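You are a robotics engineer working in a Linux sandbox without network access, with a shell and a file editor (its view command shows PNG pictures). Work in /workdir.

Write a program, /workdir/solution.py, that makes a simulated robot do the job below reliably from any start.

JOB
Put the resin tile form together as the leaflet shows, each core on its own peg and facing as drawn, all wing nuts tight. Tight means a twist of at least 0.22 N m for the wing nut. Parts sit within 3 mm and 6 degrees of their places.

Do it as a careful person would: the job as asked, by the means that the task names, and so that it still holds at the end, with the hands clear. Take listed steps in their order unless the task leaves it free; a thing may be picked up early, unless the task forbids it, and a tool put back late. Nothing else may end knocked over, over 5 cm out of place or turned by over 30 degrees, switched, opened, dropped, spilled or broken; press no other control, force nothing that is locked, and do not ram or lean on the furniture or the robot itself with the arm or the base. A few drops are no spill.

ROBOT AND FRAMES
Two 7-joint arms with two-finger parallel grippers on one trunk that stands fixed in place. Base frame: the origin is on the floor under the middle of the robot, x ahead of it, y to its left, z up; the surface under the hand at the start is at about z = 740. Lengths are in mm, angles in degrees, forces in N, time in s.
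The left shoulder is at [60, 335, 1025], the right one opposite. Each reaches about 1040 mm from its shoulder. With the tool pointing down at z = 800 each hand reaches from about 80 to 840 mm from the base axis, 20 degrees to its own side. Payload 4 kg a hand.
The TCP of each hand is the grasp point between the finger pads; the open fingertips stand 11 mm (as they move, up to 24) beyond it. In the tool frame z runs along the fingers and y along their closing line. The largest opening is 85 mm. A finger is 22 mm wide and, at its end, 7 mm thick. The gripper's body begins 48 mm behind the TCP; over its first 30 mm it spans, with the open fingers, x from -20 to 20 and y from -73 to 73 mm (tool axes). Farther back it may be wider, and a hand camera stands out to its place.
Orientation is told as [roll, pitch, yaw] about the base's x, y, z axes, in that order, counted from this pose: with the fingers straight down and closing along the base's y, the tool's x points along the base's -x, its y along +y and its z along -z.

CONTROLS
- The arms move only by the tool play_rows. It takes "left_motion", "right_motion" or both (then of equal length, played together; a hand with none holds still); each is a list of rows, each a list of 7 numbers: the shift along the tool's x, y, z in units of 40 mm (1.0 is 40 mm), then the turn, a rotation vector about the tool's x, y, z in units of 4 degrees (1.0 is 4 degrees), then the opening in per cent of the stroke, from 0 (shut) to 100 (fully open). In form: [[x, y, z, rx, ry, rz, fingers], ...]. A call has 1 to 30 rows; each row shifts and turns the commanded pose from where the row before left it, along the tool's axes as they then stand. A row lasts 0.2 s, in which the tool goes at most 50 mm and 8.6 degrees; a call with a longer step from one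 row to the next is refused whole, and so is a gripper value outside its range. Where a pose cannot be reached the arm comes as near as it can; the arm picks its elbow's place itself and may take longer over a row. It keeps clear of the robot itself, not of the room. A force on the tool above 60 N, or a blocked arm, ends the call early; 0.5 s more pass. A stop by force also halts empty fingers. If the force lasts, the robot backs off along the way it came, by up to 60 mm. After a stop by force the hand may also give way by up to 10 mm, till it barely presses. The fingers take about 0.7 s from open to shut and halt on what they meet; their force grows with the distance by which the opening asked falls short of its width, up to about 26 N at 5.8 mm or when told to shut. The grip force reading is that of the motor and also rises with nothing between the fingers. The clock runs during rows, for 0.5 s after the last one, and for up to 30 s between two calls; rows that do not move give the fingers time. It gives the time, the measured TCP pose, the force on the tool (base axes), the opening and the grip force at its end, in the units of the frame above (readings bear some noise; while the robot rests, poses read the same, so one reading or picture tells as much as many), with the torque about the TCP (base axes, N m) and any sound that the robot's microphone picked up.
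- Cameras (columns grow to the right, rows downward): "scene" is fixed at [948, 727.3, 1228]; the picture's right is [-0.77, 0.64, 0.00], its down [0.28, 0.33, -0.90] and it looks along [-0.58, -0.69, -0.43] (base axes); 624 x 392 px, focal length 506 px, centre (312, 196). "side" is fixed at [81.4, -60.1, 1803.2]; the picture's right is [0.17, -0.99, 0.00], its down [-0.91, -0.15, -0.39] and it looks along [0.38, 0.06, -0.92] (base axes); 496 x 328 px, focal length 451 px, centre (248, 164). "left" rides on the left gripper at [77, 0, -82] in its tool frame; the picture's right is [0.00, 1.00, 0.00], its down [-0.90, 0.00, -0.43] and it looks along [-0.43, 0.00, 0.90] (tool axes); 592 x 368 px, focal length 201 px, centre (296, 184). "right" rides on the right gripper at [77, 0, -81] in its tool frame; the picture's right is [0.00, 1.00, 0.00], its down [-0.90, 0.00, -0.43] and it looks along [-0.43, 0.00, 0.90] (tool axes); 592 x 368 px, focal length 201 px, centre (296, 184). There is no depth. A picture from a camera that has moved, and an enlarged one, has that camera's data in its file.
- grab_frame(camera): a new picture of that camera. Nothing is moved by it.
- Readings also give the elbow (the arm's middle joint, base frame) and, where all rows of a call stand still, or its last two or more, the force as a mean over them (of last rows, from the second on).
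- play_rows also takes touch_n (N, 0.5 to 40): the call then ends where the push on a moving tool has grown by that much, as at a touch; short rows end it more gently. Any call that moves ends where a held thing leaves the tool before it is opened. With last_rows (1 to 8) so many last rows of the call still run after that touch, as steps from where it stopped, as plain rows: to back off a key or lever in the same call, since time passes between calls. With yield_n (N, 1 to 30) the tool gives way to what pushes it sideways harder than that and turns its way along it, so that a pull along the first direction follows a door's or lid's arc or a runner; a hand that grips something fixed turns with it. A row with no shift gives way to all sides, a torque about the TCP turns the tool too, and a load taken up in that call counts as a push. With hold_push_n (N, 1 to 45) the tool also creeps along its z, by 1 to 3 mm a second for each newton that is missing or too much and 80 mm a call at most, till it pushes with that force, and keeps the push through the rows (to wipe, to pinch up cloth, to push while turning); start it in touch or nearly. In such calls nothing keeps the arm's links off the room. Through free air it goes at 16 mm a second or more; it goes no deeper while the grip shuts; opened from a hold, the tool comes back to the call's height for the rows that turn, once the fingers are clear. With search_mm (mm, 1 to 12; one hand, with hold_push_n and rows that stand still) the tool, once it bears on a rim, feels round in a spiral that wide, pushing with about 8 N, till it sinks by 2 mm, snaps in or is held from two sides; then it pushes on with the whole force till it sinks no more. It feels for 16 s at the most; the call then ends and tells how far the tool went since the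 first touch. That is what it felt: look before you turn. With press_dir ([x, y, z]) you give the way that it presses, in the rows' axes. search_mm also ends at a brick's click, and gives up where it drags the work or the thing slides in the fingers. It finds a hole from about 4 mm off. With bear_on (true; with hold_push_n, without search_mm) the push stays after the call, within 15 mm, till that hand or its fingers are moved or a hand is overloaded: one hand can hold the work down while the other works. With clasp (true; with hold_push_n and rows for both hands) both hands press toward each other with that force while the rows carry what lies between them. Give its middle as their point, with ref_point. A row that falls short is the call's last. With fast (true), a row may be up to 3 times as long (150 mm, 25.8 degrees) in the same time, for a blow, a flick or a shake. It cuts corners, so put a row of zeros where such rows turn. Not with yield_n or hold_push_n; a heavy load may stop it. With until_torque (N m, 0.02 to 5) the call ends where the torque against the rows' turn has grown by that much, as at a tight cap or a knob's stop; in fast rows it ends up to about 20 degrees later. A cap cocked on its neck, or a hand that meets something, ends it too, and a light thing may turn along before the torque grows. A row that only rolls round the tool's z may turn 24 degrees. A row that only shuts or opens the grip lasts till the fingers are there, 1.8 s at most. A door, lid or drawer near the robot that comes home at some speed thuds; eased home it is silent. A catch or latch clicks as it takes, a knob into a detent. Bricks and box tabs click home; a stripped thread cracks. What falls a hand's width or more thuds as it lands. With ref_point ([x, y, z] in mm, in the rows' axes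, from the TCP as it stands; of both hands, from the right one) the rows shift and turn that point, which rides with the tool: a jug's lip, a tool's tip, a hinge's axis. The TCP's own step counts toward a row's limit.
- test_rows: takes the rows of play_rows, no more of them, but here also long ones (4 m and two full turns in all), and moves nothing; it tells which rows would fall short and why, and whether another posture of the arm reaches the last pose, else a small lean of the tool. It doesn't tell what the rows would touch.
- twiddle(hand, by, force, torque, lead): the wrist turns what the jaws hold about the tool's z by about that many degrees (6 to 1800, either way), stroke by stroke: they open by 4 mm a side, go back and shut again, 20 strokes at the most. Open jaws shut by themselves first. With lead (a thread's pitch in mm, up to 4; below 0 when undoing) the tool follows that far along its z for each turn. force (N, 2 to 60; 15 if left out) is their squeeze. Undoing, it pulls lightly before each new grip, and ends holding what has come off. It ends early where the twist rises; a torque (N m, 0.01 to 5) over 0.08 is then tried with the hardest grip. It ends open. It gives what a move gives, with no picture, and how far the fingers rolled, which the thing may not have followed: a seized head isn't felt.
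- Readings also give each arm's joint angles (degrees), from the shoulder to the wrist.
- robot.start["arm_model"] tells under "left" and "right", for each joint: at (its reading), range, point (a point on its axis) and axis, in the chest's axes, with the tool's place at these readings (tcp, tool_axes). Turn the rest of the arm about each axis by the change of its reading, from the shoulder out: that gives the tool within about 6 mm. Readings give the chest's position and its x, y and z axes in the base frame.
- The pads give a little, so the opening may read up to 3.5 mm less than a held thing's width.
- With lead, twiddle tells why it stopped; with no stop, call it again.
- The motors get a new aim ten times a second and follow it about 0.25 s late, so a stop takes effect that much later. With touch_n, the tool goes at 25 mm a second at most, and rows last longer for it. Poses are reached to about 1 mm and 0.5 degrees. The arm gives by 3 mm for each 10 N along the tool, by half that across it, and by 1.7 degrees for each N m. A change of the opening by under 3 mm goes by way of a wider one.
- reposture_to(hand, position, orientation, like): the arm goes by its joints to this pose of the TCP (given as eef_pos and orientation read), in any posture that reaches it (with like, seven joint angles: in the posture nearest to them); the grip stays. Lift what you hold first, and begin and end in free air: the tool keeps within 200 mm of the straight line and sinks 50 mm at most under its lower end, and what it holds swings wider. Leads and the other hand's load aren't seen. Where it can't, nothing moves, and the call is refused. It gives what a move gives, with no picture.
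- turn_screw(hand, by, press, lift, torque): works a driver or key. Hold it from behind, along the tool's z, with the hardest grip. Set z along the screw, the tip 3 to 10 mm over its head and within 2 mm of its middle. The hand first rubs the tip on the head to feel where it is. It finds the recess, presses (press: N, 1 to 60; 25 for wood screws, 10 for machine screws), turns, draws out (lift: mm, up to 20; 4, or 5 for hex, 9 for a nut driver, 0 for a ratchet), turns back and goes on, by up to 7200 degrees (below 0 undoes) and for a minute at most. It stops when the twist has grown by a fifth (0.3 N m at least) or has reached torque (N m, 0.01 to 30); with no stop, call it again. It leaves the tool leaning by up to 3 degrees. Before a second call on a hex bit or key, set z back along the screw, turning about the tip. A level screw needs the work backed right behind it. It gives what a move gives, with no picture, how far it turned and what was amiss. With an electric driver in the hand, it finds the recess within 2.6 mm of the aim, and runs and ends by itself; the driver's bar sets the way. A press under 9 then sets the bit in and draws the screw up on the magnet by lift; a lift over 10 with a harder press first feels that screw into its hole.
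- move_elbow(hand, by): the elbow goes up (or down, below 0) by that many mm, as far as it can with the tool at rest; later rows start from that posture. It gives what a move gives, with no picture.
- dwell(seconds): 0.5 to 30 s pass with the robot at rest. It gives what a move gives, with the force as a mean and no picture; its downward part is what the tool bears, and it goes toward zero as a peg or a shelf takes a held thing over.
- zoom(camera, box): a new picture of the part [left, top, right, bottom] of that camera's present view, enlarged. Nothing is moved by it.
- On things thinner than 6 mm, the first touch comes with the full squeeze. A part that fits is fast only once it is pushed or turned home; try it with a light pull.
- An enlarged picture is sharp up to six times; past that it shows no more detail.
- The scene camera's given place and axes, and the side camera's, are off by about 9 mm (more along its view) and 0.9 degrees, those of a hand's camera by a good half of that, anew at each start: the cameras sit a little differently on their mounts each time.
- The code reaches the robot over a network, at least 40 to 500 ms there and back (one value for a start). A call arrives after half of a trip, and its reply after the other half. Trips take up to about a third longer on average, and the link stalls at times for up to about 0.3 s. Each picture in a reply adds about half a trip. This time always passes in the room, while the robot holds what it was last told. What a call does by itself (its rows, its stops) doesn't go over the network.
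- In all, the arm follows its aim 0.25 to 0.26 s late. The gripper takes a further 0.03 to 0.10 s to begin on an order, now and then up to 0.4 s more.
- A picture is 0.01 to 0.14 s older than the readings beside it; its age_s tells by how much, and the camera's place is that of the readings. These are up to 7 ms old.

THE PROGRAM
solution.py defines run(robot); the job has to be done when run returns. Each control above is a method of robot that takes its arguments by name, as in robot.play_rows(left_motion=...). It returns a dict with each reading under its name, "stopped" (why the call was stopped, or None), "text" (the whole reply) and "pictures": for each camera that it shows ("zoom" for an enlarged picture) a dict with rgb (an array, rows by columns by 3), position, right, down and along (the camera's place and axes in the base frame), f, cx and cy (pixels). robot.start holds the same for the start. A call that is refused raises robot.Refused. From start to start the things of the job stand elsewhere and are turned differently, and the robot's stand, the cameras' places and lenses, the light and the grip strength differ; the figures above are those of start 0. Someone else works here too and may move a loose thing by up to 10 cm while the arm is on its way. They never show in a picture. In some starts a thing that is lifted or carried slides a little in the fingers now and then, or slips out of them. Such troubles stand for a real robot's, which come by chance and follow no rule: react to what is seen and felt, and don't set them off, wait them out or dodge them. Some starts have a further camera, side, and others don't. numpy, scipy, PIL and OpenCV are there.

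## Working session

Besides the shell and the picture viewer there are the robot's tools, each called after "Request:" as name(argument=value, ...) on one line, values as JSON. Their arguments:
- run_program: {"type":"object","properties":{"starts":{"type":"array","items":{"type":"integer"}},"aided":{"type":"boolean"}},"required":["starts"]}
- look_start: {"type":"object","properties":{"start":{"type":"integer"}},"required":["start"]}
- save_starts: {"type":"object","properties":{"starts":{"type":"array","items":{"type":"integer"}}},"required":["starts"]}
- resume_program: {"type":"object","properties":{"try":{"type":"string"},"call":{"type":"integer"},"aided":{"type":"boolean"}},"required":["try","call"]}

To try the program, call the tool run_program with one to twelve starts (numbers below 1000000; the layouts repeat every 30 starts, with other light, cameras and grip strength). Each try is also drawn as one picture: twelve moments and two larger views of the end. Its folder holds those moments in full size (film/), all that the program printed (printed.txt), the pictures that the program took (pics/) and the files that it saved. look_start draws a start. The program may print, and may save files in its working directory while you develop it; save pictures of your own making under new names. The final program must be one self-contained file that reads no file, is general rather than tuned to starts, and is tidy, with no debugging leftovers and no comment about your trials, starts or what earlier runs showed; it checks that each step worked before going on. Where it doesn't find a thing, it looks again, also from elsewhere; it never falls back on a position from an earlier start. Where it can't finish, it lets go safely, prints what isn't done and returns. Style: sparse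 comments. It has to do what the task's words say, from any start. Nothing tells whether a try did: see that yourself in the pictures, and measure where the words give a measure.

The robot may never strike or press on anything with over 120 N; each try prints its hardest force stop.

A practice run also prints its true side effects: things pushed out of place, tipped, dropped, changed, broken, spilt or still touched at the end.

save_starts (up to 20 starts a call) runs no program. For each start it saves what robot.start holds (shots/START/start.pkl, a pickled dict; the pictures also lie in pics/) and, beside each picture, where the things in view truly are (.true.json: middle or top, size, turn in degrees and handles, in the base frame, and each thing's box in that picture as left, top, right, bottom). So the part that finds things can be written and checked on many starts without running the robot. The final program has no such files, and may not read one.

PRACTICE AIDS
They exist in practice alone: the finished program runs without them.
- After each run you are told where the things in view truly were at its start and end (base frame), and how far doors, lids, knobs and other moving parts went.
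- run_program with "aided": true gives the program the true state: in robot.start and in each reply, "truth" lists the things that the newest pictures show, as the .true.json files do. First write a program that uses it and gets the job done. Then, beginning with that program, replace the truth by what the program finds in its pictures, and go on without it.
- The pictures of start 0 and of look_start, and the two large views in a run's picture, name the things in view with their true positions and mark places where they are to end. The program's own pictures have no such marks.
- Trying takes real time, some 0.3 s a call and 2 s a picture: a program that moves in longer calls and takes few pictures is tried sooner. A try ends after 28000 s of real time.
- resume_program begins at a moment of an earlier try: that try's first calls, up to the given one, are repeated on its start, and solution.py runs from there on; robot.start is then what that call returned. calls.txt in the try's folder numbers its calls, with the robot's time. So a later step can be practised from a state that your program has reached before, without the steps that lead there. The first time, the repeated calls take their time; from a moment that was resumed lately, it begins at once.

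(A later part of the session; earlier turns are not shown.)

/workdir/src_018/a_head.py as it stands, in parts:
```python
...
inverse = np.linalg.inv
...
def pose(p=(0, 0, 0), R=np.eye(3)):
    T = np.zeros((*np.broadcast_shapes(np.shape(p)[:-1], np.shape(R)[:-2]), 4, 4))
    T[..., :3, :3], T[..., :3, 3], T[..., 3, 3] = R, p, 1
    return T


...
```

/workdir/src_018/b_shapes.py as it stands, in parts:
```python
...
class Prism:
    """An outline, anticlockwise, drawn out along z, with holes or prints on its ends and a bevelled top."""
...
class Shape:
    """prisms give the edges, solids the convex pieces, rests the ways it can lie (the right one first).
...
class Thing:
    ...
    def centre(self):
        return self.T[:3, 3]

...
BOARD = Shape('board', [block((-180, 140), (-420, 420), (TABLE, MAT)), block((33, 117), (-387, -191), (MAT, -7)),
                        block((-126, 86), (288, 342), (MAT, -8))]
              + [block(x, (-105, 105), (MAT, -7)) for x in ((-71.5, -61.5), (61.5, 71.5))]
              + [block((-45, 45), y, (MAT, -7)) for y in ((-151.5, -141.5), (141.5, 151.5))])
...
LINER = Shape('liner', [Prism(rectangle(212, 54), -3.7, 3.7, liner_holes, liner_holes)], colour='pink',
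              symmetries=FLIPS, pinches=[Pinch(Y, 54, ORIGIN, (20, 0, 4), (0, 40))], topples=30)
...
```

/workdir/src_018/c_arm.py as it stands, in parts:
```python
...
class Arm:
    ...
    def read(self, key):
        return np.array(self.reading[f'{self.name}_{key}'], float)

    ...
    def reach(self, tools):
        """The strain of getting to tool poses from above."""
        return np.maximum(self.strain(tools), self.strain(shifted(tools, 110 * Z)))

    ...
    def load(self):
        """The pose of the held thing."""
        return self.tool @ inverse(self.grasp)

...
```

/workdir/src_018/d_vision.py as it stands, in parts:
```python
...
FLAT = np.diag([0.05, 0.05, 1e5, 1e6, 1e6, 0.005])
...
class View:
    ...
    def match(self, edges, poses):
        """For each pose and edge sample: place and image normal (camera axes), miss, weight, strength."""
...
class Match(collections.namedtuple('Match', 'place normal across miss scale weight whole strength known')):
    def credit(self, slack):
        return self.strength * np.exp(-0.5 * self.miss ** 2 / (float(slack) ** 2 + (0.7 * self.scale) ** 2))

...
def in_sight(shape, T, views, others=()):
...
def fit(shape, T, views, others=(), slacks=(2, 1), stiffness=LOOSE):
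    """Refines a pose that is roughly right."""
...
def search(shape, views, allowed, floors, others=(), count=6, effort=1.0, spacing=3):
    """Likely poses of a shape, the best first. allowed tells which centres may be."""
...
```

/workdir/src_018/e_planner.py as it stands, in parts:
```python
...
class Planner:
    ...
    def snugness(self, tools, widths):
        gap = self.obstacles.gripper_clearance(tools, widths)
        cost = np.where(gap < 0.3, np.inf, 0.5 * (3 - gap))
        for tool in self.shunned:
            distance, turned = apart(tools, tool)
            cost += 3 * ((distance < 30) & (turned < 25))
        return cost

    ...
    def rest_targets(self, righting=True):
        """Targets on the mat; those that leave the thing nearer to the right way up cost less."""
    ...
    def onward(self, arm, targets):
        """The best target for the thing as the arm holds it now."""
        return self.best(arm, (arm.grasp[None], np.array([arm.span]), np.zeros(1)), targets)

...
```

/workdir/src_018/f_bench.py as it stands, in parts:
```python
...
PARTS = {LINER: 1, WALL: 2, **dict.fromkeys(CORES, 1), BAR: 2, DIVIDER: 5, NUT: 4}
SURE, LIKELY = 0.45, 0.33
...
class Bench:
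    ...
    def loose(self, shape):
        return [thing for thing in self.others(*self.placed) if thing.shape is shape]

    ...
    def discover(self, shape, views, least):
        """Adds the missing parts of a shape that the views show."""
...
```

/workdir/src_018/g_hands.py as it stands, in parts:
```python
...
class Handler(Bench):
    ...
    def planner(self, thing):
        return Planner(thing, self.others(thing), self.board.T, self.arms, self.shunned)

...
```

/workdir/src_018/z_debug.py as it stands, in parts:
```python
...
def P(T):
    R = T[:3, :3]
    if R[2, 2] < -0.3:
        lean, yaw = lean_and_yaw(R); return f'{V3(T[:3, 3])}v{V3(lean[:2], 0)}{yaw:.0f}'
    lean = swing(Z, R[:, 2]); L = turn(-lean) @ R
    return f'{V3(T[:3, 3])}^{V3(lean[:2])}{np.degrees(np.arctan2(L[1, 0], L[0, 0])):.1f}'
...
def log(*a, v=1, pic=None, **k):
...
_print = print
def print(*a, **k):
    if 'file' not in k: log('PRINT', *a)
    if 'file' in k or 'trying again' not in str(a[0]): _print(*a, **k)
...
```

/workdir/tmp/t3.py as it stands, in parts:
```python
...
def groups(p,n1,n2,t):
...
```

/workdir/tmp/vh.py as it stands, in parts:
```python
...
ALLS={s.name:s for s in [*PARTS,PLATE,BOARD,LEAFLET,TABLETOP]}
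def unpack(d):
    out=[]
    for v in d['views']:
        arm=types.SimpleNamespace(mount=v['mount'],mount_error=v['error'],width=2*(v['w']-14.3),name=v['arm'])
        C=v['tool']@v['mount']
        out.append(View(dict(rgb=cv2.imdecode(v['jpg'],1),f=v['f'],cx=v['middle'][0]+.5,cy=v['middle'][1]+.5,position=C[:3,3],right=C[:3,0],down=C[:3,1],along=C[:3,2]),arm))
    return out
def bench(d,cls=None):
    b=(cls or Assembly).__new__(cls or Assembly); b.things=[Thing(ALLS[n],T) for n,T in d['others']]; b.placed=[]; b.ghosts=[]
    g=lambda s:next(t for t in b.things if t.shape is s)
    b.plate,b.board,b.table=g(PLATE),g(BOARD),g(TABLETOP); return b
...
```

View /workdir/tmp/v.jpg

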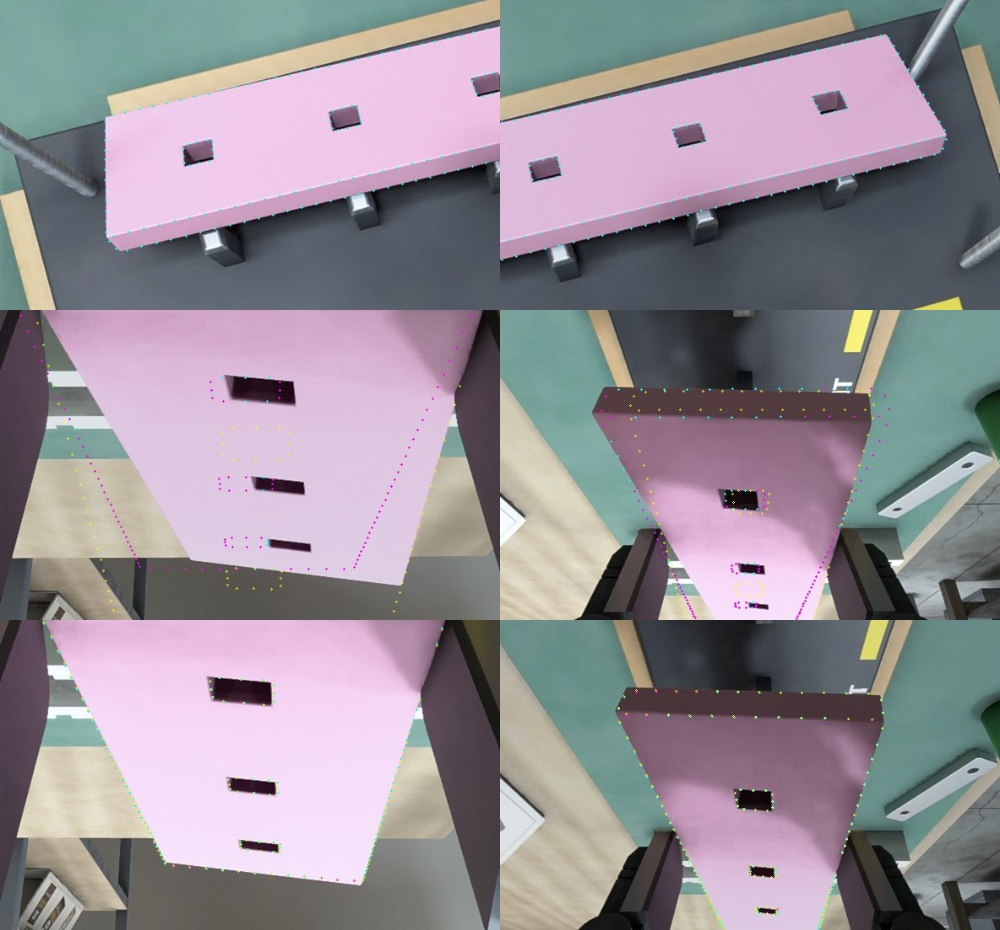

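```bash
cd /workdir; cat > tmp/dbg4.py <<'E'
exec(open('/workdir/tmp/vh.py').read())
import re
d=pickle.load(open('/workdir/runs/018_start5/scan003.pkl','rb')); V=unpack(d); b=bench(d)
b.board.T=b.table.T=fit(BOARD,b.board.T,V,[b.plate],(4,2,1),FLAT).T
for shape in PARTS: b.discover(shape,V,LIKELY)
pickle.dump([(t.shape.name,t.T) for t in b.things],open('/workdir/tmp/b5.pkl','wb'))
E
python tmp/dbg4.py >/dev/null; cat > tmp/dbg5.py <<'E'
exec(open('/workdir/tmp/vh.py').read())
b=bench(dict(others=pickle.load(open('/workdir/tmp/b5.pkl','rb'))))
robot=types.SimpleNamespace(start=pickle.load(open('/workdir/shots/5/start.pkl','rb')))
b.arms=[Arm(robot,'left'),Arm(robot,'right')]; b.shunned=[]
for a in b.arms: a.limit=a.side*b.board.centre[1]+650
d=pickle.load(open('/workdir/runs/018_start5/d025.pkl','rb'))
t=b.loose(LINER)[0]; a=b.arms[1]; a.held=t; a.span=54; a.grasp=inverse(d['things'][0][1])@d['views'][0]['tool']
_print(P(a.grasp)); pl=b.planner(t); s,c=pl.spots
_print(np.round(c,1)); _print([P(inverse(b.board.T)@x) for x,k in zip(s,c) if np.isfinite(k)])
p=pl.onward(a,pl.rest_targets()); _print(p.cost)
places,extra=pl.rest_targets()(a.grasp[None]); m=np.isfinite(extra[0]); tools=places[0][m]@a.grasp
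_print(m.sum(),np.isfinite(a.reach(tools)).sum(),np.isfinite(pl.snugness(tools,54)).sum())
E
python tmp/dbg5.py
```

```text
[52.0 -1.3 20.4]v[6 28]178
[inf inf inf inf inf inf inf inf inf inf inf inf inf inf inf inf inf inf inf inf inf inf inf inf inf inf inf inf inf inf inf inf inf inf inf inf]
[]
inf
0 0 0
```

```bash
cd /workdir; grep -E "calibrated|resid" runs/018_start*/log.txt | cut -c6-190; grep -E "^[0-9]+ " runs/018_start16/log.txt | awk '$1>=230 && $1<=640' | grep -E "=====|in hand|lowered|searched|confirm|form|part|put down|gripped|last look" | cut -c1-175 | head -64
```

```text
018_start10/log.txt:69 calibrated 10 [511.4 51.3 770.5]^[0.0 0.0]0.1 ([-1.8 2.5 -0.1]^[-0.0 -0.1]-0.6 [-1.9 1.8 0.2]^[0.1 0.4]0.3)
018_start10/log.txt:69 resid [0.17 0.26 0.37]
018_start16/log.txt:175 calibrated 10 [562.1 -50.5 769.8]^[0.0 0.0]-0.2 ([-4.5 3.1 1.4]^[0.1 -0.6]-0.1 [3.6 5.3 -5.1]^[-0.0 0.3]0.0)
018_start16/log.txt:175 resid [0.21 0.08 0.31]
018_start18/log.txt:84 calibrated 10 [563.1 -50.7 769.1]^[0.0 0.0]-0.2 ([2.5 -0.5 2.9]^[-0.0 0.1]0.4 [-1.6 -2.3 -1.8]^[0.4 0.1]-0.3)
018_start18/log.txt:84 resid [0.13 0.24 0.18]
018_start19/log.txt:61 calibrated 10 [512.1 99.3 769.9]^[0.0 0.0]-0.2 ([3.8 -1.6 -1.7]^[0.4 -0.2]0.0 [2.2 -3.4 -7.3]^[-0.1 -0.0]0.2)
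018_start19/log.txt:61 resid [0.14 0.12 0.33]
018_start20/log.txt:80 calibrated 10 [562.9 -49.6 769.4]^[0.0 0.0]0.0 ([-2.3 -0.1 -11.0]^[0.2 -0.5]0.0 [-7.3 -0.6 0.1]^[-0.1 0.4]-0.1)
018_start20/log.txt:80 resid [0.16 0.26 0.32]
018_start23/log.txt:74 calibrated 10 [512.8 100.5 769.6]^[0.0 0.0]-0.2 ([-5.1 2.8 8.0]^[-0.2 -0.3]0.4 [-0.3 0.0 6.4]^[-0.2 -0.1]-0.0)
018_start23/log.txt:74 resid [0.08 0.29 0.40]
018_start24/log.txt:72 calibrated 10 [612.8 -100.5 769.2]^[0.0 0.0]0.1 ([2.2 0.5 -6.7]^[0.4 -0.1]0.2 [3.6 2.4 2.8]^[-0.1 -0.2]0.1)
018_start24/log.txt:72 resid [0.19 0.25 0.24]
018_start25/log.txt:66 calibrated 10 [512.2 -49.0 769.7]^[0.0 0.0]0.0 ([0.8 -7.3 -8.8]^[-0.1 -0.4]0.5 [-1.2 -6.9 9.8]^[-0.3 0.0]0.3)
018_start25/log.txt:66 resid [0.14 0.21 0.41]
018_start26/log.txt:68 calibrated 10 [561.3 -49.7 770.4]^[0.0 0.0]0.1 ([2.0 2.5 5.9]^[0.1 0.0]-0.1 [3.2 -3.9 5.9]^[0.0 0.6]0.1)
018_start26/log.txt:68 resid [0.10 0.24 0.18]
018_start5/log.txt:67 calibrated 10 [662.6 -49.3 770.0]^[0.0 0.0]0.1 ([-2.3 1.8 -2.6]^[0.1 0.5]-0.1 [-0.8 0.0 0.6]^[0.4 -0.5]0.4)
018_start5/log.txt:67 resid [0.12 0.13 0.18]
277 ===== liner [0.00 0.00 4.00] 0
327 last look 0.95 (0.08 0.02) true[0.1 0.8 0.2]y0t0 #5
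335 gripped 53.90 54 [-0.3 0.4 -0.3]^[0.1 0.0]-0.0 F[-0.2 0.2 2.8]T[0.10 0.07 0.00]
343 in hand 53.90 0.97 [-0.6 -1.2 -0.5][-0.0 -0.1 0.0] | slid 0.97 [-0.5 -1.2 -0.5][0.2 -0.1 0.1] true[-1.2 -0.9 -0.2]y-90t0  #6
352 lowered True at [0.5 -0.9 0.5]^[-0.3 -0.1]0.3 F[0.1 -0.7 0.6]T[0.01 -0.01 0.00]
355 confirm 0.93 [-0.6 0.2 0.0]^[-0.0 -0.0]0.2 true[0.2 1.1 0.2]y-90t0 #7
366 form [-0.1 -0.1 0.0]^[0.0 0.0]-0.0 0.79 #8
366 ===== wall [36.00 0.00 17.00] 0
391 last look 0.96 (0.08 0.01) true[-0.0 0.6 -1.0]y173t0 #10
398 gripped 16.10 16 [0.7 0.3 -0.1]^[0.0 0.0]-0.1 F[-0.5 0.0 0.0]T[-0.01 -0.03 -0.01]
406 in hand 16.10 0.59 [-0.6 -1.3 0.5][-0.0 -0.2 0.2] | slid 0.59 [-0.6 -1.3 0.6][-0.0 -0.3 0.2] true[-1.1 -1.2 0.8]y90t1  #11
415 lowered True at [0.4 -0.2 33.1]^[-0.2 0.5]0.0 F[1.3 0.0 -1.4]T[0.00 0.01 -0.11]
434 searched [2.7 -1.5 0.3]^[0.0 0.1]0.3 F[-4.5 2.5 7.9]T[0.00 0.05 0.16] None
438 confirm 0.69 [2.2 -0.1 0.0]^[0.0 -0.0]0.2 true[-0.1 0.5 0.2]y90t0 #12
438 ===== wall [36.00 0.00 17.00] 1
446 ===== wall [-36.00 0.00 17.00] 0
467 last look 0.71 (0.03 0.01) true[0.0 0.7 0.3]y0t0 #15
474 gripped 15.80 16 [-0.6 -0.9 -0.0]^[-0.2 -0.0]0.0 F[-0.2 -0.3 0.5]T[0.01 -0.06 0.00]
482 in hand 15.80 0.52 [-0.5 -1.3 -0.7][0.1 -0.2 0.0] | slid 0.60 [-0.5 -1.4 -0.7][0.6 -0.2 0.0] true[-1.4 -0.7 -0.8]y-90t0 TAKEN[-0.5 -1.4 -0.7][0.6 -0.2 0.0] #16
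490 lowered True at [-0.6 0.3 57.2]^[0.1 0.0]-0.0 F[0.1 0.0 0.3]T[-0.05 0.00 0.01]
493 in hand 15.80 0.60 [-0.0 -0.0 0.0][0.0 -0.0 0.1] | slid 0.67 [-0.0 -0.1 0.0][0.4 -0.0 0.1] true[-1.1 0.5 -0.3]y-90t0  #17
500 lowered True at [0.3 0.6 57.5]^[0.1 0.2]0.4 F[-0.4 0.4 0.2]T[0.10 0.02 0.09]
504 in hand 15.80 0.60 [0.0 -0.0 0.1][0.0 -0.1 0.1] | slid 0.68 [0.0 -0.1 0.1][0.5 -0.1 0.1] true[-0.5 0.3 0.5]y-90t1 TAKEN[0.0 -0.1 0.1][0.5 -0.1 0.1] #18
511 lowered True at [0.5 0.7 56.7]^[-0.1 -0.1]0.2 F[-0.3 0.4 -0.4]T[-0.06 -0.03 0.02]
515 in hand 15.80 0.71 [0.1 -0.0 -0.2][0.1 0.3 0.1] | slid 0.73 [0.1 -0.1 -0.1][0.5 0.4 0.0] true[-0.6 0.8 -0.2]y-90t1  #19
522 lowered True at [0.6 0.0 57.7]^[0.1 -0.1]-0.1 F[0.4 -0.8 0.0]T[0.06 -0.01 0.04]
526 in hand 15.80 0.71 [0.0 -0.0 0.0][0.1 -0.1 -0.0] | slid 0.72 [0.0 -0.1 0.1][0.5 -0.1 -0.0] true[-0.8 0.9 0.8]y-90t1  #20
532 lowered True at [0.9 -0.4 57.6]^[0.2 0.0]-0.1 F[-0.5 -0.6 1.5]T[0.12 0.02 0.04]
538 in hand 15.80 0.70 [-0.0 -0.0 0.1][0.0 -0.1 0.0] | slid 0.70 [-0.1 -0.0 0.1][0.1 -0.2 0.0] true[-1.1 0.8 0.8]y-90t1  #21
538 put down [-120.0 0.0 2.1]^[0.0 -0.0]-90.0 [440.7 -50.1 791.7]v[-0 1]90 1.75
548 lowered True at [-0.4 -0.5 0.6]^[0.2 0.1]0.2 F[0.4 0.0 -1.3]T[0.04 0.00 -0.03]
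558 form [-0.3 0.6 0.0]^[0.0 0.0]0.4 0.81 #22
558 ===== wall [-36.00 0.00 17.00] 1
578 last look 0.97 (0.08 0.00) true[-0.4 0.9 -1.2]y-90t0 #24
584 gripped 15.80 16 [-0.2 0.1 -0.7]^[0.1 -0.1]0.1 F[-0.5 0.2 0.0]T[0.22 -0.01 0.01]
590 in hand 15.80 0.59 [-0.5 -1.4 -0.3][0.1 0.1 -0.0] | slid 0.65 [-1.5 -1.4 0.9][0.4 -0.3 -0.0] true[-2.4 -1.1 1.6]y-90t0  #25
596 lowered True at [-0.5 0.5 57.6]^[0.2 0.1]0.2 F[2.3 0.5 -1.9]T[0.09 -0.10 0.11]
600 in hand 15.80 0.58 [-0.9 0.1 1.0][0.0 -0.4 0.0] | slid 0.65 [-1.0 -0.0 1.2][0.4 -0.5 0.0] true[-2.0 0.0 1.4]y-90t0 TAKEN[-1.0 -0.0 1.2][0.4 -0.5 0.0] #26
607 lowered True at [0.8 -0.1 57.4]^[0.0 0.2]-0.1 F[-0.8 -0.5 -0.9]T[-0.14 -0.04 -0.02]
611 in hand 15.80 0.66 [-0.0 -0.0 -0.0][0.0 -0.1 0.1] | slid 0.71 [-0.0 -0.1 -0.0][0.3 -0.1 0.1] true[-0.5 0.4 0.4]y-90t1  #27
618 lowered True at [-0.1 -0.3 57.5]^[0.3 0.2]0.3 F[0.4 0.5 -1.4]T[0.08 0.03 -0.02]
621 in hand 15.80 0.66 [0.0 0.0 -0.0][0.0 -0.0 0.0] | slid 0.71 [0.0 -0.1 0.0][0.3 -0.0 0.0] true[-1.0 0.2 -0.1]y-89t1  #28
629 lowered True at [-0.2 0.5 57.0]^[0.3 0.2]-0.2 F[-0.4 0.5 -1.2]T[0.01 -0.02 0.02]
632 in hand 15.80 0.66 [0.0 0.0 -0.0][0.1 0.0 0.0] | slid 0.73 [0.0 -0.1 -0.0][0.6 0.0 0.1] true[-0.0 0.3 0.2]y-90t0 TAKEN[0.0 -0.1 -0.0][0.6 0.0 0.1] #29
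639 lowered True at [0.2 -0.6 57.4]^[-0.1 0.2]-0.2 F[-1.1 0.3 0.0]T[0.12 0.00 0.00]
```

```bash
cd /workdir; grep -h " part wall" runs/018_start*/log.txt runs/016_start*/log.txt | cut -c1-70 | awk '{printf "%s %s %s %s | ", $4,$5,$6,$8; if (NR%4==0) print ""}'; echo; cat > tmp/holes.py <<'E'
exec(open('/workdir/tmp/vh.py').read())
import re
out=[]
H=Shape('h',[Prism(wall_outline,-16.6,16.6,wall_holes,wall_holes)])
O=Shape('o',[Prism(wall_outline,-16.6,16.6)])
for run in sorted(glob.glob('/workdir/runs/018_start*')):
    for l in open(run+'/log.txt'):
        m=re.match(r'\d+ located wall \S+ \S+ \S+\^\[(\S+) (\S+)\].*#(\d+)',l)
        if not m or abs(float(m[1]))+abs(float(m[2]))>2: continue
        d=pickle.load(open(f'{run}/d{int(m[3]):03d}.pkl','rb')); V=unpack(d); others=[Thing(ALLS[n],T) for n,T in d['others']]
        T=fit(O,d['things'][0][1],V,others,(1,)).T
        row=[]
        for x in (117,-117):
            best=[]
            for v,e in in_sight(H,T,V,others):
                k=(np.hypot(e[:,0,0]-x,e[:,0,1])<4)&((e[:,0]@T[2,:3])>10)
                ee=e[k].copy()
                if ee[:,4].sum()>10: best.append((v,ee))
            if not best: continue
            grid=np.array(list(itertools.product(np.arange(-1.5,1.51,.1),np.arange(-1.5,1.51,.1),[0])))
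            res=[]
            for r in np.arange(3.1,4.2,.1):
                sc=0
                for v,e in best:
                    e=e.copy(); e[:,0,:2]=(e[:,0,:2]-[x,0])*r/3.6+[x,0]
                    mm=v.match(e,T@pose(grid)); sc=sc+(mm.weight*mm.credit(.15)).sum(1)
                res.append((sc.max(),r,*grid[sc.argmax()][:2]))
            s,r,dx,dy=max(res); out.append((r,dx*np.sign(x),dy)); row.append((round(r,1),round(dx*np.sign(x),1),round(dy,1)))
        if len(out)>70: break
    if len(out)>70: break
out=np.array(out); _print(len(out),np.median(out,0),out.std(0))
E
timeout 500 python tmp/holes.py 2>&1 | tail -3
```

```text
[36.7 0.3 17.0]^[0.0 0.88 | [-35.7 -0.7 17.0]^[0.0 0.96 | [35.9 0.4 17.6]^[0.1 0.85 | [-35.9 0.9 17.7]^[-0.0 0.93 | 
[36.1 -0.6 17.0]^[0.0 0.88 | [-36.0 -0.0 17.0]^[0.0 0.80 | [37.0 -0.9 17.0]^[-0.0 0.73 | [-36.5 0.8 16.9]^[0.0 0.84 | 
[37.0 0.6 17.0]^[-0.0 0.89 | [-36.5 0.9 17.0]^[-0.0 0.87 | [36.9 -0.1 17.0]^[0.0 0.82 | [-36.0 -0.2 17.0]^[-0.0 0.85 | 
[36.1 -0.9 17.7]^[-0.1 0.89 | [-36.0 0.4 17.0]^[0.0 0.88 | [36.2 0.0 17.0]^[0.0 0.92 | [-35.0 0.9 17.0]^[0.0 0.90 | 
[35.7 0.3 17.0]^[0.0 0.87 | [-36.3 -0.2 17.0]^[-0.0 0.95 | [35.9 -0.7 17.0]^[0.0 0.90 | [-36.8 0.4 17.0]^[0.0 0.92 | 
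[36.4 0.3 17.0]^[0.0 0.84 | [-35.7 -0.7 17.0]^[0.0 0.83 | [36.8 0.9 17.0]^[0.0 0.84 | [-35.3 0.8 17.0]^[0.0 0.80 | 
[35.4 -0.8 17.0]^[0.0 0.95 | [-35.9 0.5 18.0]^[0.0 0.89 | [35.5 -0.9 17.0]v[0 0.76 | [-35.7 -0.4 17.0]^[-0.0 0.80 | 
[35.4 -0.8 17.0]^[-0.0 0.81 | [-35.7 0.8 17.0]^[-0.0 0.74 | [35.4 -0.9 17.0]^[0.0 0.86 | [-35.9 0.8 17.0]^[-0.0 0.83 | 
[36.9 0.5 17.0]^[-0.0 0.90 | [-36.0 0.9 17.0]^[-0.0 0.96 | [37.0 0.1 17.0]^[0.0 0.77 | [-36.9 0.9 17.0]^[0.0 0.96 | 
[36.3 0.8 16.9]^[-0.0 0.81 | [-36.1 -0.9 17.0]^[0.0 0.87 | [35.7 -0.8 17.0]^[0.0 0.81 | [-36.6 -0.1 17.0]^[-0.0 0.83 | 
[36.8 -0.6 17.0]v[0 0.87 | [-35.4 -1.2 17.0]v[0 0.82 | 
52 [ 3.7 -0.   0. ] [0.07 0.3  0.04]
```

```bash
cd /workdir; cat > tmp/bear.py <<'E'
import re,glob,numpy as np
exec(open('/workdir/src/a_head.py').read())
np.set_printoptions(precision=2,suppress=True,linewidth=200)
G=[];L=[]
pat=r'\[(\S+) (\S+) (\S+)\]\^\[(\S+) (\S+)\](\S+)'
for f in sorted(glob.glob('/workdir/runs/018_start*/log.txt')):
    b=None; part=None
    for l in open(f):
        if '=====' in l: part=l.split()[2]
        m=re.search('bearings '+pat,l)
        if m: b=np.array(m.groups(),float); continue
        m=re.search(r'gripped \S+ \S+ '+pat,l)
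        if m and b is not None: G.append((b,np.array(m.groups(),float))); b=None
        m=re.search(r'lowered (\w+) at '+pat,l)
        if m and b is not None: L.append((part,m[1],b,np.array(m.groups()[1:],float))); b=None
        if 'touched at' in l: b=None
G=np.array(G); G=G[(np.abs(G)<4).all((1,2))]; print(len(G)); print('bearing mean',G[:,0].mean(0),'sd',G[:,0].std(0)); print('final mean',G[:,1].mean(0),'sd',G[:,1].std(0))
print('slope',np.array([np.polyfit(G[:,0,k],G[:,1,k],1)[0] for k in range(6)]),'corr',np.array([np.corrcoef(G[:,0,k],G[:,1,k])[0,1] for k in range(6)]))
for p in ('wall','divider','red','green','wing','clamp','liner'):
    r=np.array([(b,e) for q,t,b,e in L if q==p and t=='True' and e[2]>5 and (np.abs(e[[0,1,3,4,5]])<4).all()])
    if len(r): print(p,len(r),'bearing sd',r[:,0].std(0),'final rms',np.sqrt((r[:,1]**2).mean(0)),'yaw slope',np.polyfit(-r[:,0,5],r[:,1,5],1)[0].round(2))
E
python tmp/bear.py; cat tmp/o1.txt 2>/dev/null | head -5; grep -h "fast\|slow" runs/01[45]_start*/log.txt | head -14 | cut -c1-250
```

```text
193
bearing mean [-0.1  -0.01  0.2  -0.   -0.03 -0.01] sd [1.17 1.04 1.12 0.19 0.17 0.26]
final mean [ 0.05 -0.08 -0.44 -0.01  0.04  0.01] sd [0.61 0.52 0.72 0.18 0.16 0.18]
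slope [-0.14 -0.09 -0.18 -0.3  -0.33 -0.23] corr [-0.27 -0.18 -0.28 -0.32 -0.35 -0.34]
wall 39 bearing sd [0.6  0.72 0.6  0.13 0.16 0.19] final rms [ 0.65  0.45 51.67  0.16  0.16  0.21] yaw slope -0.25
divider 30 bearing sd [0.51 0.79 1.14 0.17 0.15 0.18] final rms [ 0.65  0.56 25.63  0.15  0.21  0.2 ] yaw slope -0.56
red 20 bearing sd [0.76 0.58 0.91 0.16 0.16 0.31] final rms [ 0.58  0.73 10.3   0.17  0.15  0.15] yaw slope -0.2
green 32 bearing sd [0.71 0.9  0.96 0.16 0.24 0.27] final rms [ 0.71  0.58 10.99  0.19  0.16  0.23] yaw slope -0.14
wing 35 bearing sd [0.95 1.11 0.91 0.14 0.16 0.19] final rms [0.48 0.46 9.68 0.19 0.17 0.17] yaw slope 0.11
clamp 9 bearing sd [1.07 0.53 0.78 0.15 0.13 0.19] final rms [ 0.41  0.66 21.9   0.15  0.14  0.19] yaw slope -0.51
liner 7 bearing sd [0.68 1.27 0.99 0.08 0.15 0.21] final rms [ 0.79  0.57 17.46  0.08  0.18  0.14] yaw slope -0.36
014_start10/scan003.pkl 51 lin67/1172 wal80/1350 wal82/927 red79/406 gre83/451 yel77/203 blu65/294 cla76/822 cla72/403 div72/174 div69/165 div75/138 div68/164 div73/132 win54/223!142 win57/143 win50/116 win48/61!53
014_start19/scan003.pkl 46 lin44/593 wal60/1310 wal54/902 red84/298 gre54/87 yel70/194 blu75/247 cla60/357 cla53/347 div80/145 div70/155 div76/129 div67/132 div62/107 win68/145!127 win51/155 win48/153 win46/143!175
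014_start2/scan003.pkl 45 lin66/1134 wal79/1325 wal69/1406 red83/226 gre83/232 yel82/370 blu80/274 cla82/883 cla71/762 div78/242 div75/232 div72/217 div75/194 div67/156 win58/158 win51/196!124 win45/130!55 win42/113
014_start28/scan003.pkl 42 lin67/1082 wal78/2397 wal67/1924 red83/299 gre86/220 yel80/381 blu80/578 cla89/459 cla49/123!411 div85/215 div84/147 div73/161 div83/119 div61/141!11 win55/235!186 win53/154 win50/124 win49/101!264
014_start4/scan003.pkl 42 lin69/1094 wal81/1606 wal80/1634 red78/144 gre71/136 yel70/187 blu72/335 cla73/843 cla86/398 div75/206 div67/170 div69/138 div64/144 div64/105 win48/178 win48/178!101 win44/125!195 win48/49!12
644  slow 100.00 74.60 14.70 0.00 F[1.5 0.5 0.8]T[0.01 0.03 -0.18]
645  slow 106.80 67.10 14.70 0.00 F[1.1 0.1 0.7]T[0.01 -0.03 0.20]
648  slow 114.60 59.30 14.70 0.00 F[1.0 -1.4 1.2]T[-0.03 0.00 0.12]
649  slow 121.70 51.30 14.70 0.00 F[-0.9 2.0 -1.0]T[0.08 -0.01 0.07]
651  slow 129.50 43.20 14.70 0.00 F[-0.5 0.9 0.1]T[0.05 0.00 0.22]
653  slow 136.40 35.50 14.70 0.00 F[0.4 -1.1 0.8]T[0.02 0.03 0.24]
654  slow 141.20 30.40 14.70 0.00 F[-0.3 0.9 0.2]T[-0.06 -0.02 0.18]
656  slow 141.10 30.40 14.70 0.00 F[-0.1 0.1 -0.5]T[0.01 0.04 0.15]
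657  slow 141.10 30.20 14.70 0.00 F[-0.4 0.0 0.3]T[0.01 -0.02 0.14]
658  slow 141.10 30.20 14.70 0.00 F[0.4 -0.2 1.0]T[-0.05 -0.02 0.22]
659  slow 140.90 30.30 14.70 0.00 F[0.2 0.1 0.2]T[-0.01 -0.04 0.16]
660  slow 140.80 30.30 14.70 0.00 F[0.3 -0.2 0.0]T[0.01 -0.01 0.14]
669  slow -31.00 -149.70 15.20 -0.01 F[-0.1 -0.9 0.9]T[-0.12 -0.03 0.35]
875  slow -34.70 -73.60 14.30 0.02 F[0.1 0.1 -0.3]T[0.01 -0.04 -0.05]
```

```bash
cd /workdir; grep -E "^[0-9]+ " runs/018_start16/log.txt | awk '$1>=785 && $1<=870' | grep -vE "candidate|settle|bearings|  locate" | cut -c1-250 | uniq -w 60 | head -40; grep -E "^[0-9]+ " runs/018_start16/log.txt | awk '$1<280' | grep -vE "candidate|settle|bearings|  locate|elbow \[|found|True 0$" | cut -c1-200 | uniq -w 50 | head -24
```

```text
786     elbow [345.00 -512.00 1275.00] [144.00 -54.00 142.00 62.00 11.00 77.00 96.00] [103.00 76.00 -98.00 75.00] off 0.22
786   travel right [656.6 -243.8 879.2]v[0 -0]-75 9 0 True 0
788     elbow [394.00 -379.00 1280.00] [168.00 -53.00 139.00 65.00 33.00 73.00 78.00] [116.00 71.00 -81.00 58.00] off 9.28
788 located divider [636.6 -254.9 767.9]^[-0.0 0.0]-0.1 0.96 moved (1.39 5.41) true[0.4 -0.1 0.1]y-90t0 #41
788 plan right 1.09 0 grasp [0.0 0.0 25.4]v[-0 -0]180 6 tool [636.6 -254.9 793.3]v[-0 0]180
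788   travel right [636.6 -254.9 833.3]v[-0 0]180 13 0 True 0
799     elbow [379.00 -346.00 1298.00] [174.00 -50.00 158.00 74.00 19.00 60.00 -18.00] [147.00 62.00 27.00 51.00] off 1.12
799 last look 0.91 (0.08 0.04) true[0.4 -0.0 0.1]y-90t0 #42
805 gripped 6.10 6 [-0.2 -0.3 0.7]^[-0.2 -0.0]0.0 F[-0.4 0.4 0.7]T[-0.03 -0.03 -0.01]
806 travel right [563.5 50.9 889.2]v[0 0]-1 27 0 False 0
814     elbow [387.00 -349.00 1288.00] [175.00 -52.00 111.00 97.00 52.00 69.00 32.00] [86.00 76.00 -128.00 61.00] off 0.33
815   raised elbow right 50.24 47.70 (0.37 0.10) (0.48 0.16) None t: 814.6
815 travel right [563.5 50.9 889.2]v[0 0]-1 6 1 False 0
817     elbow [365.00 -347.00 1310.00] [174.00 -48.00 110.00 94.00 47.00 73.00 35.00] [86.00 76.00 -128.00 61.00] off 0.18
818   raised elbow right 48.24 45.52 (0.22 0.00) (0.67 0.12) None t: 818.1
818 travel right [563.5 50.9 889.2]v[0 0]-1 5 2 False 0
820     elbow [382.00 -342.00 1296.00] [175.00 -51.00 112.00 97.00 50.00 68.00 32.00] [86.00 76.00 -128.00 61.00] off 0.99
821   raised elbow right 48.28 48.28 (0.17 0.00) (0.67 0.16) None t: 821.1
821   unreachable [563.5 50.9 889.2]v[0 0]-1 [86.00 76.00 -128.00 61.00] right hand would fall short: row 5, 6, 7, 8, 9, 10, 11, 12 (row 5: joint 1 at its end (1 is at the shoulder); short by 3.0 mm and 2.0 degrees; another posture of the arm reaches
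821 travel right [563.5 50.9 889.2]v[0 0]-1 0 3 False 4
821 PRINT divider: the right hand finds no way; trying again
821 ===== divider [0.47 100.64 21.00] 1
825   raised elbow right 48.28 48.28 (0.00 0.00) (0.67 0.12) None t: 825.2
825 travel right [441.9 -50.4 868.6]v[0 0]-90 5 0 False 0
828     elbow [389.00 -343.00 1285.00] [175.00 -53.00 110.00 98.00 53.00 70.00 18.00] [222.00 56.00 -28.00 46.00] off 0.53
828   raised elbow right 51.17 51.10 (0.10 0.10) (0.85 0.23) None t: 828.4
828   travel right [441.9 -50.4 868.6]v[0 0]-90 6 1 True 0
830     elbow [395.00 -347.00 1279.00] [175.00 -54.00 109.00 98.00 54.00 70.00 10.00] [222.00 56.00 -28.00 46.00] off 0.53
830 in hand 6.10 0.58 [1.4 -0.5 0.5][-0.1 0.0 -0.5] | slid 0.78 [5.1 -1.3 19.6][0.1 47.5 0.4] true[2.2 -0.2 0.2]y0t0  #43
830 put down [-120.0 0.0 -1.7]^[0.0 -0.0]90.0 [442.4 -51.8 793.3]v[-0 0]-90 1.31
832   raised elbow right 52.82 52.82 (0.10 0.00) (1.10 0.17) None t: 832.0
832 travel right [442.4 -51.8 821.3]v[-0 0]-90 6 0 False 0
834     elbow [408.00 -346.00 1262.00] [175.00 -57.00 109.00 99.00 58.00 69.00 7.00] [210.00 49.00 -25.00 40.00] off 1.36
835   raised elbow right 54.48 54.48 (0.10 0.00) (0.95 0.18) None t: 835.2
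835   travel right [442.4 -51.8 821.3]v[-0 0]-90 7 1 True 0
838     elbow [423.00 -344.00 1235.00] [175.00 -61.00 108.00 100.00 62.00 69.00 4.00] [210.00 49.00 -25.00 40.00] off 0.72
843 lowered False at [-0.1 -0.8 -0.8]^[-0.1 -0.0]0.1 F[-0.4 0.0 1.7]T[0.02 -0.07 -0.01]
847   raised elbow right 60.93 56.38 (0.20 0.00) (0.62 0.17) None t: 846.9
847   travel right [454.9 -71.9 879.3]v[0 -0]-165 11 0 True 0
850     elbow [356.00 -336.00 1326.00] [175.00 -46.00 120.00 97.00 43.00 64.00 -54.00] [224.00 57.00 44.00 47.00] off 1.77
2   raised elbow right 56.38 20.08 (0.14 0.00) (0.14 0.00) None t: 2.0
8 plate [559.6 -42.7 769.6]^[0.6 -0.2]-0.0 0.81 #1
12 leaflet [821.7 32.1 873.0]^[-5.2 -59.7]-95.9 0.67 #2
12   red core 270 [0.88 0.84 0.88 0.99]
12   green core 0 [0.99 0.99 0.99 0.99]
12   yellow core 0 [0.98 0.90 0.98 0.90]
12   blue core 0 [0.97 0.91 0.97 0.91]
37   raised elbow left 35.94 12.05 (0.36 0.00) (0.78 0.33) None t: 36.7
41 travel right [614.7 -54.8 947.0]v[0 -0]0 11 0 False 0
46   raised elbow right 41.55 32.56 (0.91 0.00) (1.18 0.22) None t: 46.0
46 travel right [614.7 -54.8 947.0]v[0 -0]0 8 1 False 0
50   raised elbow right 41.27 41.20 (0.41 0.14) (0.61 0.30) None t: 49.6
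50 travel right [614.7 -54.8 947.0]v[0 -0]0 5 2 False 0
52   raised elbow right 40.13 40.20 (0.35 0.14) (1.33 0.17) None t: 52.5
52   unreachable [614.7 -54.8 947.0]v[0 -0]0 [79.00 82.00 -141.00 65.00] right hand would fall short: row 4, 5 (row 4: joint 1 at its end (1 is at the shoulder); short by 12.0 mm and 0.0 degrees; anot
52 travel right [614.7 -54.8 947.0]v[0 -0]0 0 3 False 4
54   raised elbow right 40.20 40.20 (0.10 0.10) (1.35 0.14) None t: 54.1
54 travel right [623.7 -49.6 999.9]v[0 -0]0 5 0 False 0
57   raised elbow right 44.41 44.41 (0.20 0.00) (1.40 0.17) None t: 57.0
57 travel right [623.7 -49.6 999.9]v[0 -0]0 5 1 False 0
60   raised elbow right 47.34 47.28 (0.22 0.10) (1.46 0.22) None t: 59.9
60 travel right [623.7 -49.6 999.9]v[0 -0]0 5 2 False 0
63   raised elbow right 48.95 48.95 (0.00 0.00) (1.11 0.17) None t: 62.9
63   unreachable [623.7 -49.6 999.9]v[0 -0]0 [49.00 92.00 -143.00 67.00] right hand would fall short: row 3, 4, 5 (row 3: joint 1 at its end (1 is at the shoulder); short by 5.0 mm and 0.0 degrees; an
```

```bash
cd /workdir; python - <<'E'
import re,glob,numpy as np
for f in sorted(glob.glob('/workdir/runs/018_start*/log.txt')):
    q=np.array([[float(x) for x in m[1].split()] for m in re.finditer(r'elbow \[.*?\] \[(.*?)\]',open(f).read())])
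    print(f[18:26],len(q),'|q0|>110:',(abs(q[:,0])>110).sum(),'max',abs(q[:,0]).max(),'q1<0',(q[:,1]<0).sum(),'q5<6',(q[:,5]<6).sum(),'|q4|>110',(abs(q[:,4])>110).sum(),'|q2|max',abs(q[:,2]).max(),'partial',len(re.findall(r'travel .* False \d',open(f).read())))
E
F='candidate|settle|bearings|  locate|elbow|travel|stop call'; grep -E "^[0-9]+ " runs/018_start18/log.txt | awk '$1>=2200 && $1<=2365' | grep -vE "$F" | cut -c1-170; echo; grep -E "^[0-9]+ " runs/018_start20/log.txt | awk '$1>=1825 && $1<=1946' | grep -vE "$F" | cut -c1-170
```

```text
start10/ 229 |q0|>110: 0 max 94.0 q1<0 8 q5<6 0 |q4|>110 0 |q2|max 101.0 partial 1
start16/ 334 |q0|>110: 91 max 176.0 q1<0 96 q5<6 0 |q4|>110 0 |q2|max 165.0 partial 110
start18/ 269 |q0|>110: 1 max 131.0 q1<0 1 q5<6 0 |q4|>110 0 |q2|max 107.0 partial 0
start19/ 225 |q0|>110: 0 max 94.0 q1<0 3 q5<6 0 |q4|>110 0 |q2|max 105.0 partial 0
start20/ 224 |q0|>110: 1 max 131.0 q1<0 1 q5<6 0 |q4|>110 0 |q2|max 104.0 partial 0
start23/ 227 |q0|>110: 0 max 107.0 q1<0 1 q5<6 0 |q4|>110 0 |q2|max 103.0 partial 1
start24/ 233 |q0|>110: 1 max 115.0 q1<0 2 q5<6 0 |q4|>110 0 |q2|max 102.0 partial 0
start25/ 188 |q0|>110: 1 max 129.0 q1<0 0 q5<6 0 |q4|>110 0 |q2|max 100.0 partial 0
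start26/ 171 |q0|>110: 1 max 134.0 q1<0 0 q5<6 0 |q4|>110 0 |q2|max 107.0 partial 0
start5/l 61 |q0|>110: 0 max 108.0 q1<0 0 q5<6 0 |q4|>110 0 |q2|max 88.0 partial 0
2200 located wing nut [600.1 66.4 822.5]^[-0.0 0.0]32.7 0.53 moved (0.26 0.25) true[-231.1 -498.4 -73.5]y119t0 #119
2200 nut True [1.7 -0.6 0.3]^[0.0 -0.0]32.9
2200 ===== wing nut [-36.00 117.00 53.00] 0
2217 located wing nut [370.4 -433.1 748.5]^[-0.0 0.0]-61.5 0.69 moved (1.13 19.63) true[-1.4 1.1 0.5]y119t0 #120
2217 plan right 5.95 0 grasp [-0.0 -0.0 27.3]v[0 -0]-90 33.60 tool [369.1 -430.6 775.5]v[-7 -4]-151
2223 last look 0.75 (0.39 0.42) true[-1.1 0.9 0.5]y119t0 #121
2231 gripped 9.90 33.60 [0.5 1.2 -2.1]^[-0.3 0.3]0.1 F[-0.2 -1.3 5.7]T[-0.08 -0.05 -0.02]
2235 PRINT wing nut: the fingers did not close on it; trying again
2235 ===== wing nut [-36.00 117.00 53.00] 1
2243 located wing nut [374.5 -442.3 748.5]^[-0.0 -0.0]-68.0 0.74 moved (10.45 6.13) true[-1.5 1.3 0.5]y113t0 #122
2243 plan right 8.77 0 grasp [-0.0 -0.0 27.3]v[0 -0]-90 33.60 tool [373.5 -439.8 775.5]v[-7 -3]-158
2251 last look 0.77 (0.18 0.23) true[-1.4 1.2 0.5]y113t0 #123
2259 gripped 10.10 33.60 [-0.0 -0.7 -2.8]^[0.1 -0.0]0.0 F[-2.5 2.4 8.7]T[0.11 0.00 0.02]
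2263 PRINT wing nut: the fingers did not close on it; trying again
2263 ===== wing nut [-36.00 117.00 53.00] 2
2271 located wing nut [375.6 -450.5 748.5]^[-0.0 -0.0]-84.0 0.66 moved (8.34 15.78) true[-0.6 1.5 0.5]y96t0 #124
2271 plan right 9.81 None grasp [0.0 7.5 26.3]v[-40 0]-90 33.60 tool [383.0 -449.7 774.8]v[-4 40]-174
2278 last look 0.71 (0.08 0.34) true[-0.5 1.5 0.5]y96t0 #125
2284 touched at False [-0.5 0.1 -4.7]^[-0.1 0.1]0.0 F[-0.5 -0.6 0.8]T[-0.01 0.04 -0.02]
2287 gripped 0.00 33.60 [-0.4 -0.7 -6.2]^[0.3 0.0]0.5 F[0.0 0.6 0.1]T[0.00 -0.03 0.03]
2291 PRINT wing nut: the fingers did not close on it; trying again
2291 ===== wing nut [-36.00 117.00 53.00] 3
2300 located wing nut [373.9 -449.9 748.5]^[-0.0 -0.0]-84.2 0.63 moved (1.66 0.17) true[-0.9 0.9 0.5]y96t0 #126
2300 plan right 12.71 None grasp [0.0 8.4 27.5]v[-40 -0]-90 33.60 tool [382.3 -449.0 775.9]v[-4 40]-174
2307 last look 0.75 (0.23 0.62) true[-0.7 0.8 0.5]y96t0 #127
2315 gripped 5.10 33.60 [-0.1 -2.2 -2.7]^[0.4 -0.1]0.1 F[0.4 3.4 4.8]T[0.11 0.04 -0.04]
2320 PRINT wing nut: the fingers did not close on it; trying again
2320 ===== wing nut [-36.00 117.00 53.00] 4
2328 located wing nut [367.9 -444.0 749.7]^[1.2 -14.0]-11.0 0.69 moved (8.27 74.95) true[-0.9 1.0 0.3]y169t14 #128
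2342 located wing nut [367.5 -443.6 750.7]^[1.9 -13.4]-10.9 0.78 moved (1.14 0.94) true[-0.5 0.6 -0.7]y169t14 #129
2342 plan right 6.00 None grasp [3.7 -0.0 16.7]v[0 20]180 15.00 tool [367.1 -444.9 767.7]v[6 6]170
2350 last look 0.75 (0.12 0.05) true[-0.6 0.6 -0.7]y169t14 #130
2358 gripped 14.50 15.00 [1.5 -0.6 0.1]^[0.2 -0.2]0.1 F[-0.2 -0.6 0.0]T[0.00 -0.03 0.02]

1826 located wing nut [526.7 68.4 822.7]^[0.0 0.0]-155.5 0.70 moved (0.26 0.08) true[71.3 -0.4 0.3]y115t0 #98
1826 nut True [0.6 0.5 0.3]^[0.0 -0.0]-155.5
1826 ===== wing nut [36.00 -117.00 53.00] 0
1838 located wing nut [648.9 -482.8 748.7]^[0.0 0.0]38.9 0.84 moved (0.37 0.13) true[-0.9 -0.2 0.3]y-141t0 #99
1838 plan right 5.07 0 grasp [0.0 0.0 27.3]v[-0 -0]90 33.60 tool [646.7 -484.6 775.8]v[5 -6]129
1845 last look 0.92 (0.05 0.01) true[-0.9 -0.2 0.3]y-141t0 #100
1852 gripped 11.40 33.60 [0.4 -1.3 -2.0]^[0.3 -0.0]-0.3 F[1.8 0.8 3.9]T[0.09 0.01 0.01]
1856 PRINT wing nut: the fingers did not close on it; trying again
1856 ===== wing nut [36.00 -117.00 53.00] 1
1864 located wing nut [654.3 -481.2 748.7]^[-0.0 -0.0]24.1 0.83 moved (5.60 14.80) true[-1.3 0.2 0.3]y-156t0 #101
1864 plan right 8.07 0 grasp [-0.0 -0.0 27.3]v[0 -0]90 33.60 tool [651.7 -482.3 775.8]v[3 -7]114
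1871 last look 0.92 (0.07 0.01) true[-1.4 0.2 0.3]y-156t0 #102
1879 gripped 9.90 33.60 [0.5 -1.3 -2.0]^[0.3 -0.1]0.3 F[0.8 -0.3 2.9]T[0.02 0.00 -0.04]
1882 PRINT wing nut: the fingers did not close on it; trying again
1882 ===== wing nut [36.00 -117.00 53.00] 2
1891 located wing nut [664.3 -478.6 748.7]^[-0.0 -0.0]20.5 0.82 moved (10.29 3.57) true[-1.3 -0.4 0.3]y-159t0 #103
1891 plan right 11.07 0 grasp [0.0 0.0 27.3]v[-0 -0]90 33.60 tool [661.7 -479.5 775.8]v[3 -7]111
1899 last look 0.94 (0.01 0.02) true[-1.3 -0.4 0.3]y-159t0 #104
1906 gripped 9.50 33.60 [0.2 -0.9 -2.2]^[0.4 -0.1]0.1 F[-0.2 -0.7 2.6]T[0.00 0.01 0.01]
1910 PRINT wing nut: the fingers did not close on it; trying again
1910 ===== wing nut [36.00 -117.00 53.00] 3
1918 located wing nut [674.2 -477.5 748.7]^[-0.0 -0.0]19.5 0.81 moved (9.95 0.99) true[-1.2 -0.5 0.3]y-160t0 #105
1918 plan right 8.06 None grasp [0.0 -10.6 23.3]v[30 -0]90 33.60 tool [675.1 -488.3 771.9]v[31 2]107
1926 last look 0.90 (0.00 0.01) true[-1.2 -0.5 0.3]y-160t0 #106
1933 gripped 33.40 33.60 [0.5 0.1 -0.5]^[0.4 0.2]0.1 F[-0.5 0.3 -0.5]T[0.01 -0.02 -0.03]
1946 PRINT wing nut: stopped in row 5 (right hand): the held thing left the tool; the commanded pose is now the measured one; trying again
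1946 ===== wing nut [36.00 -117.00 53.00] 4
```

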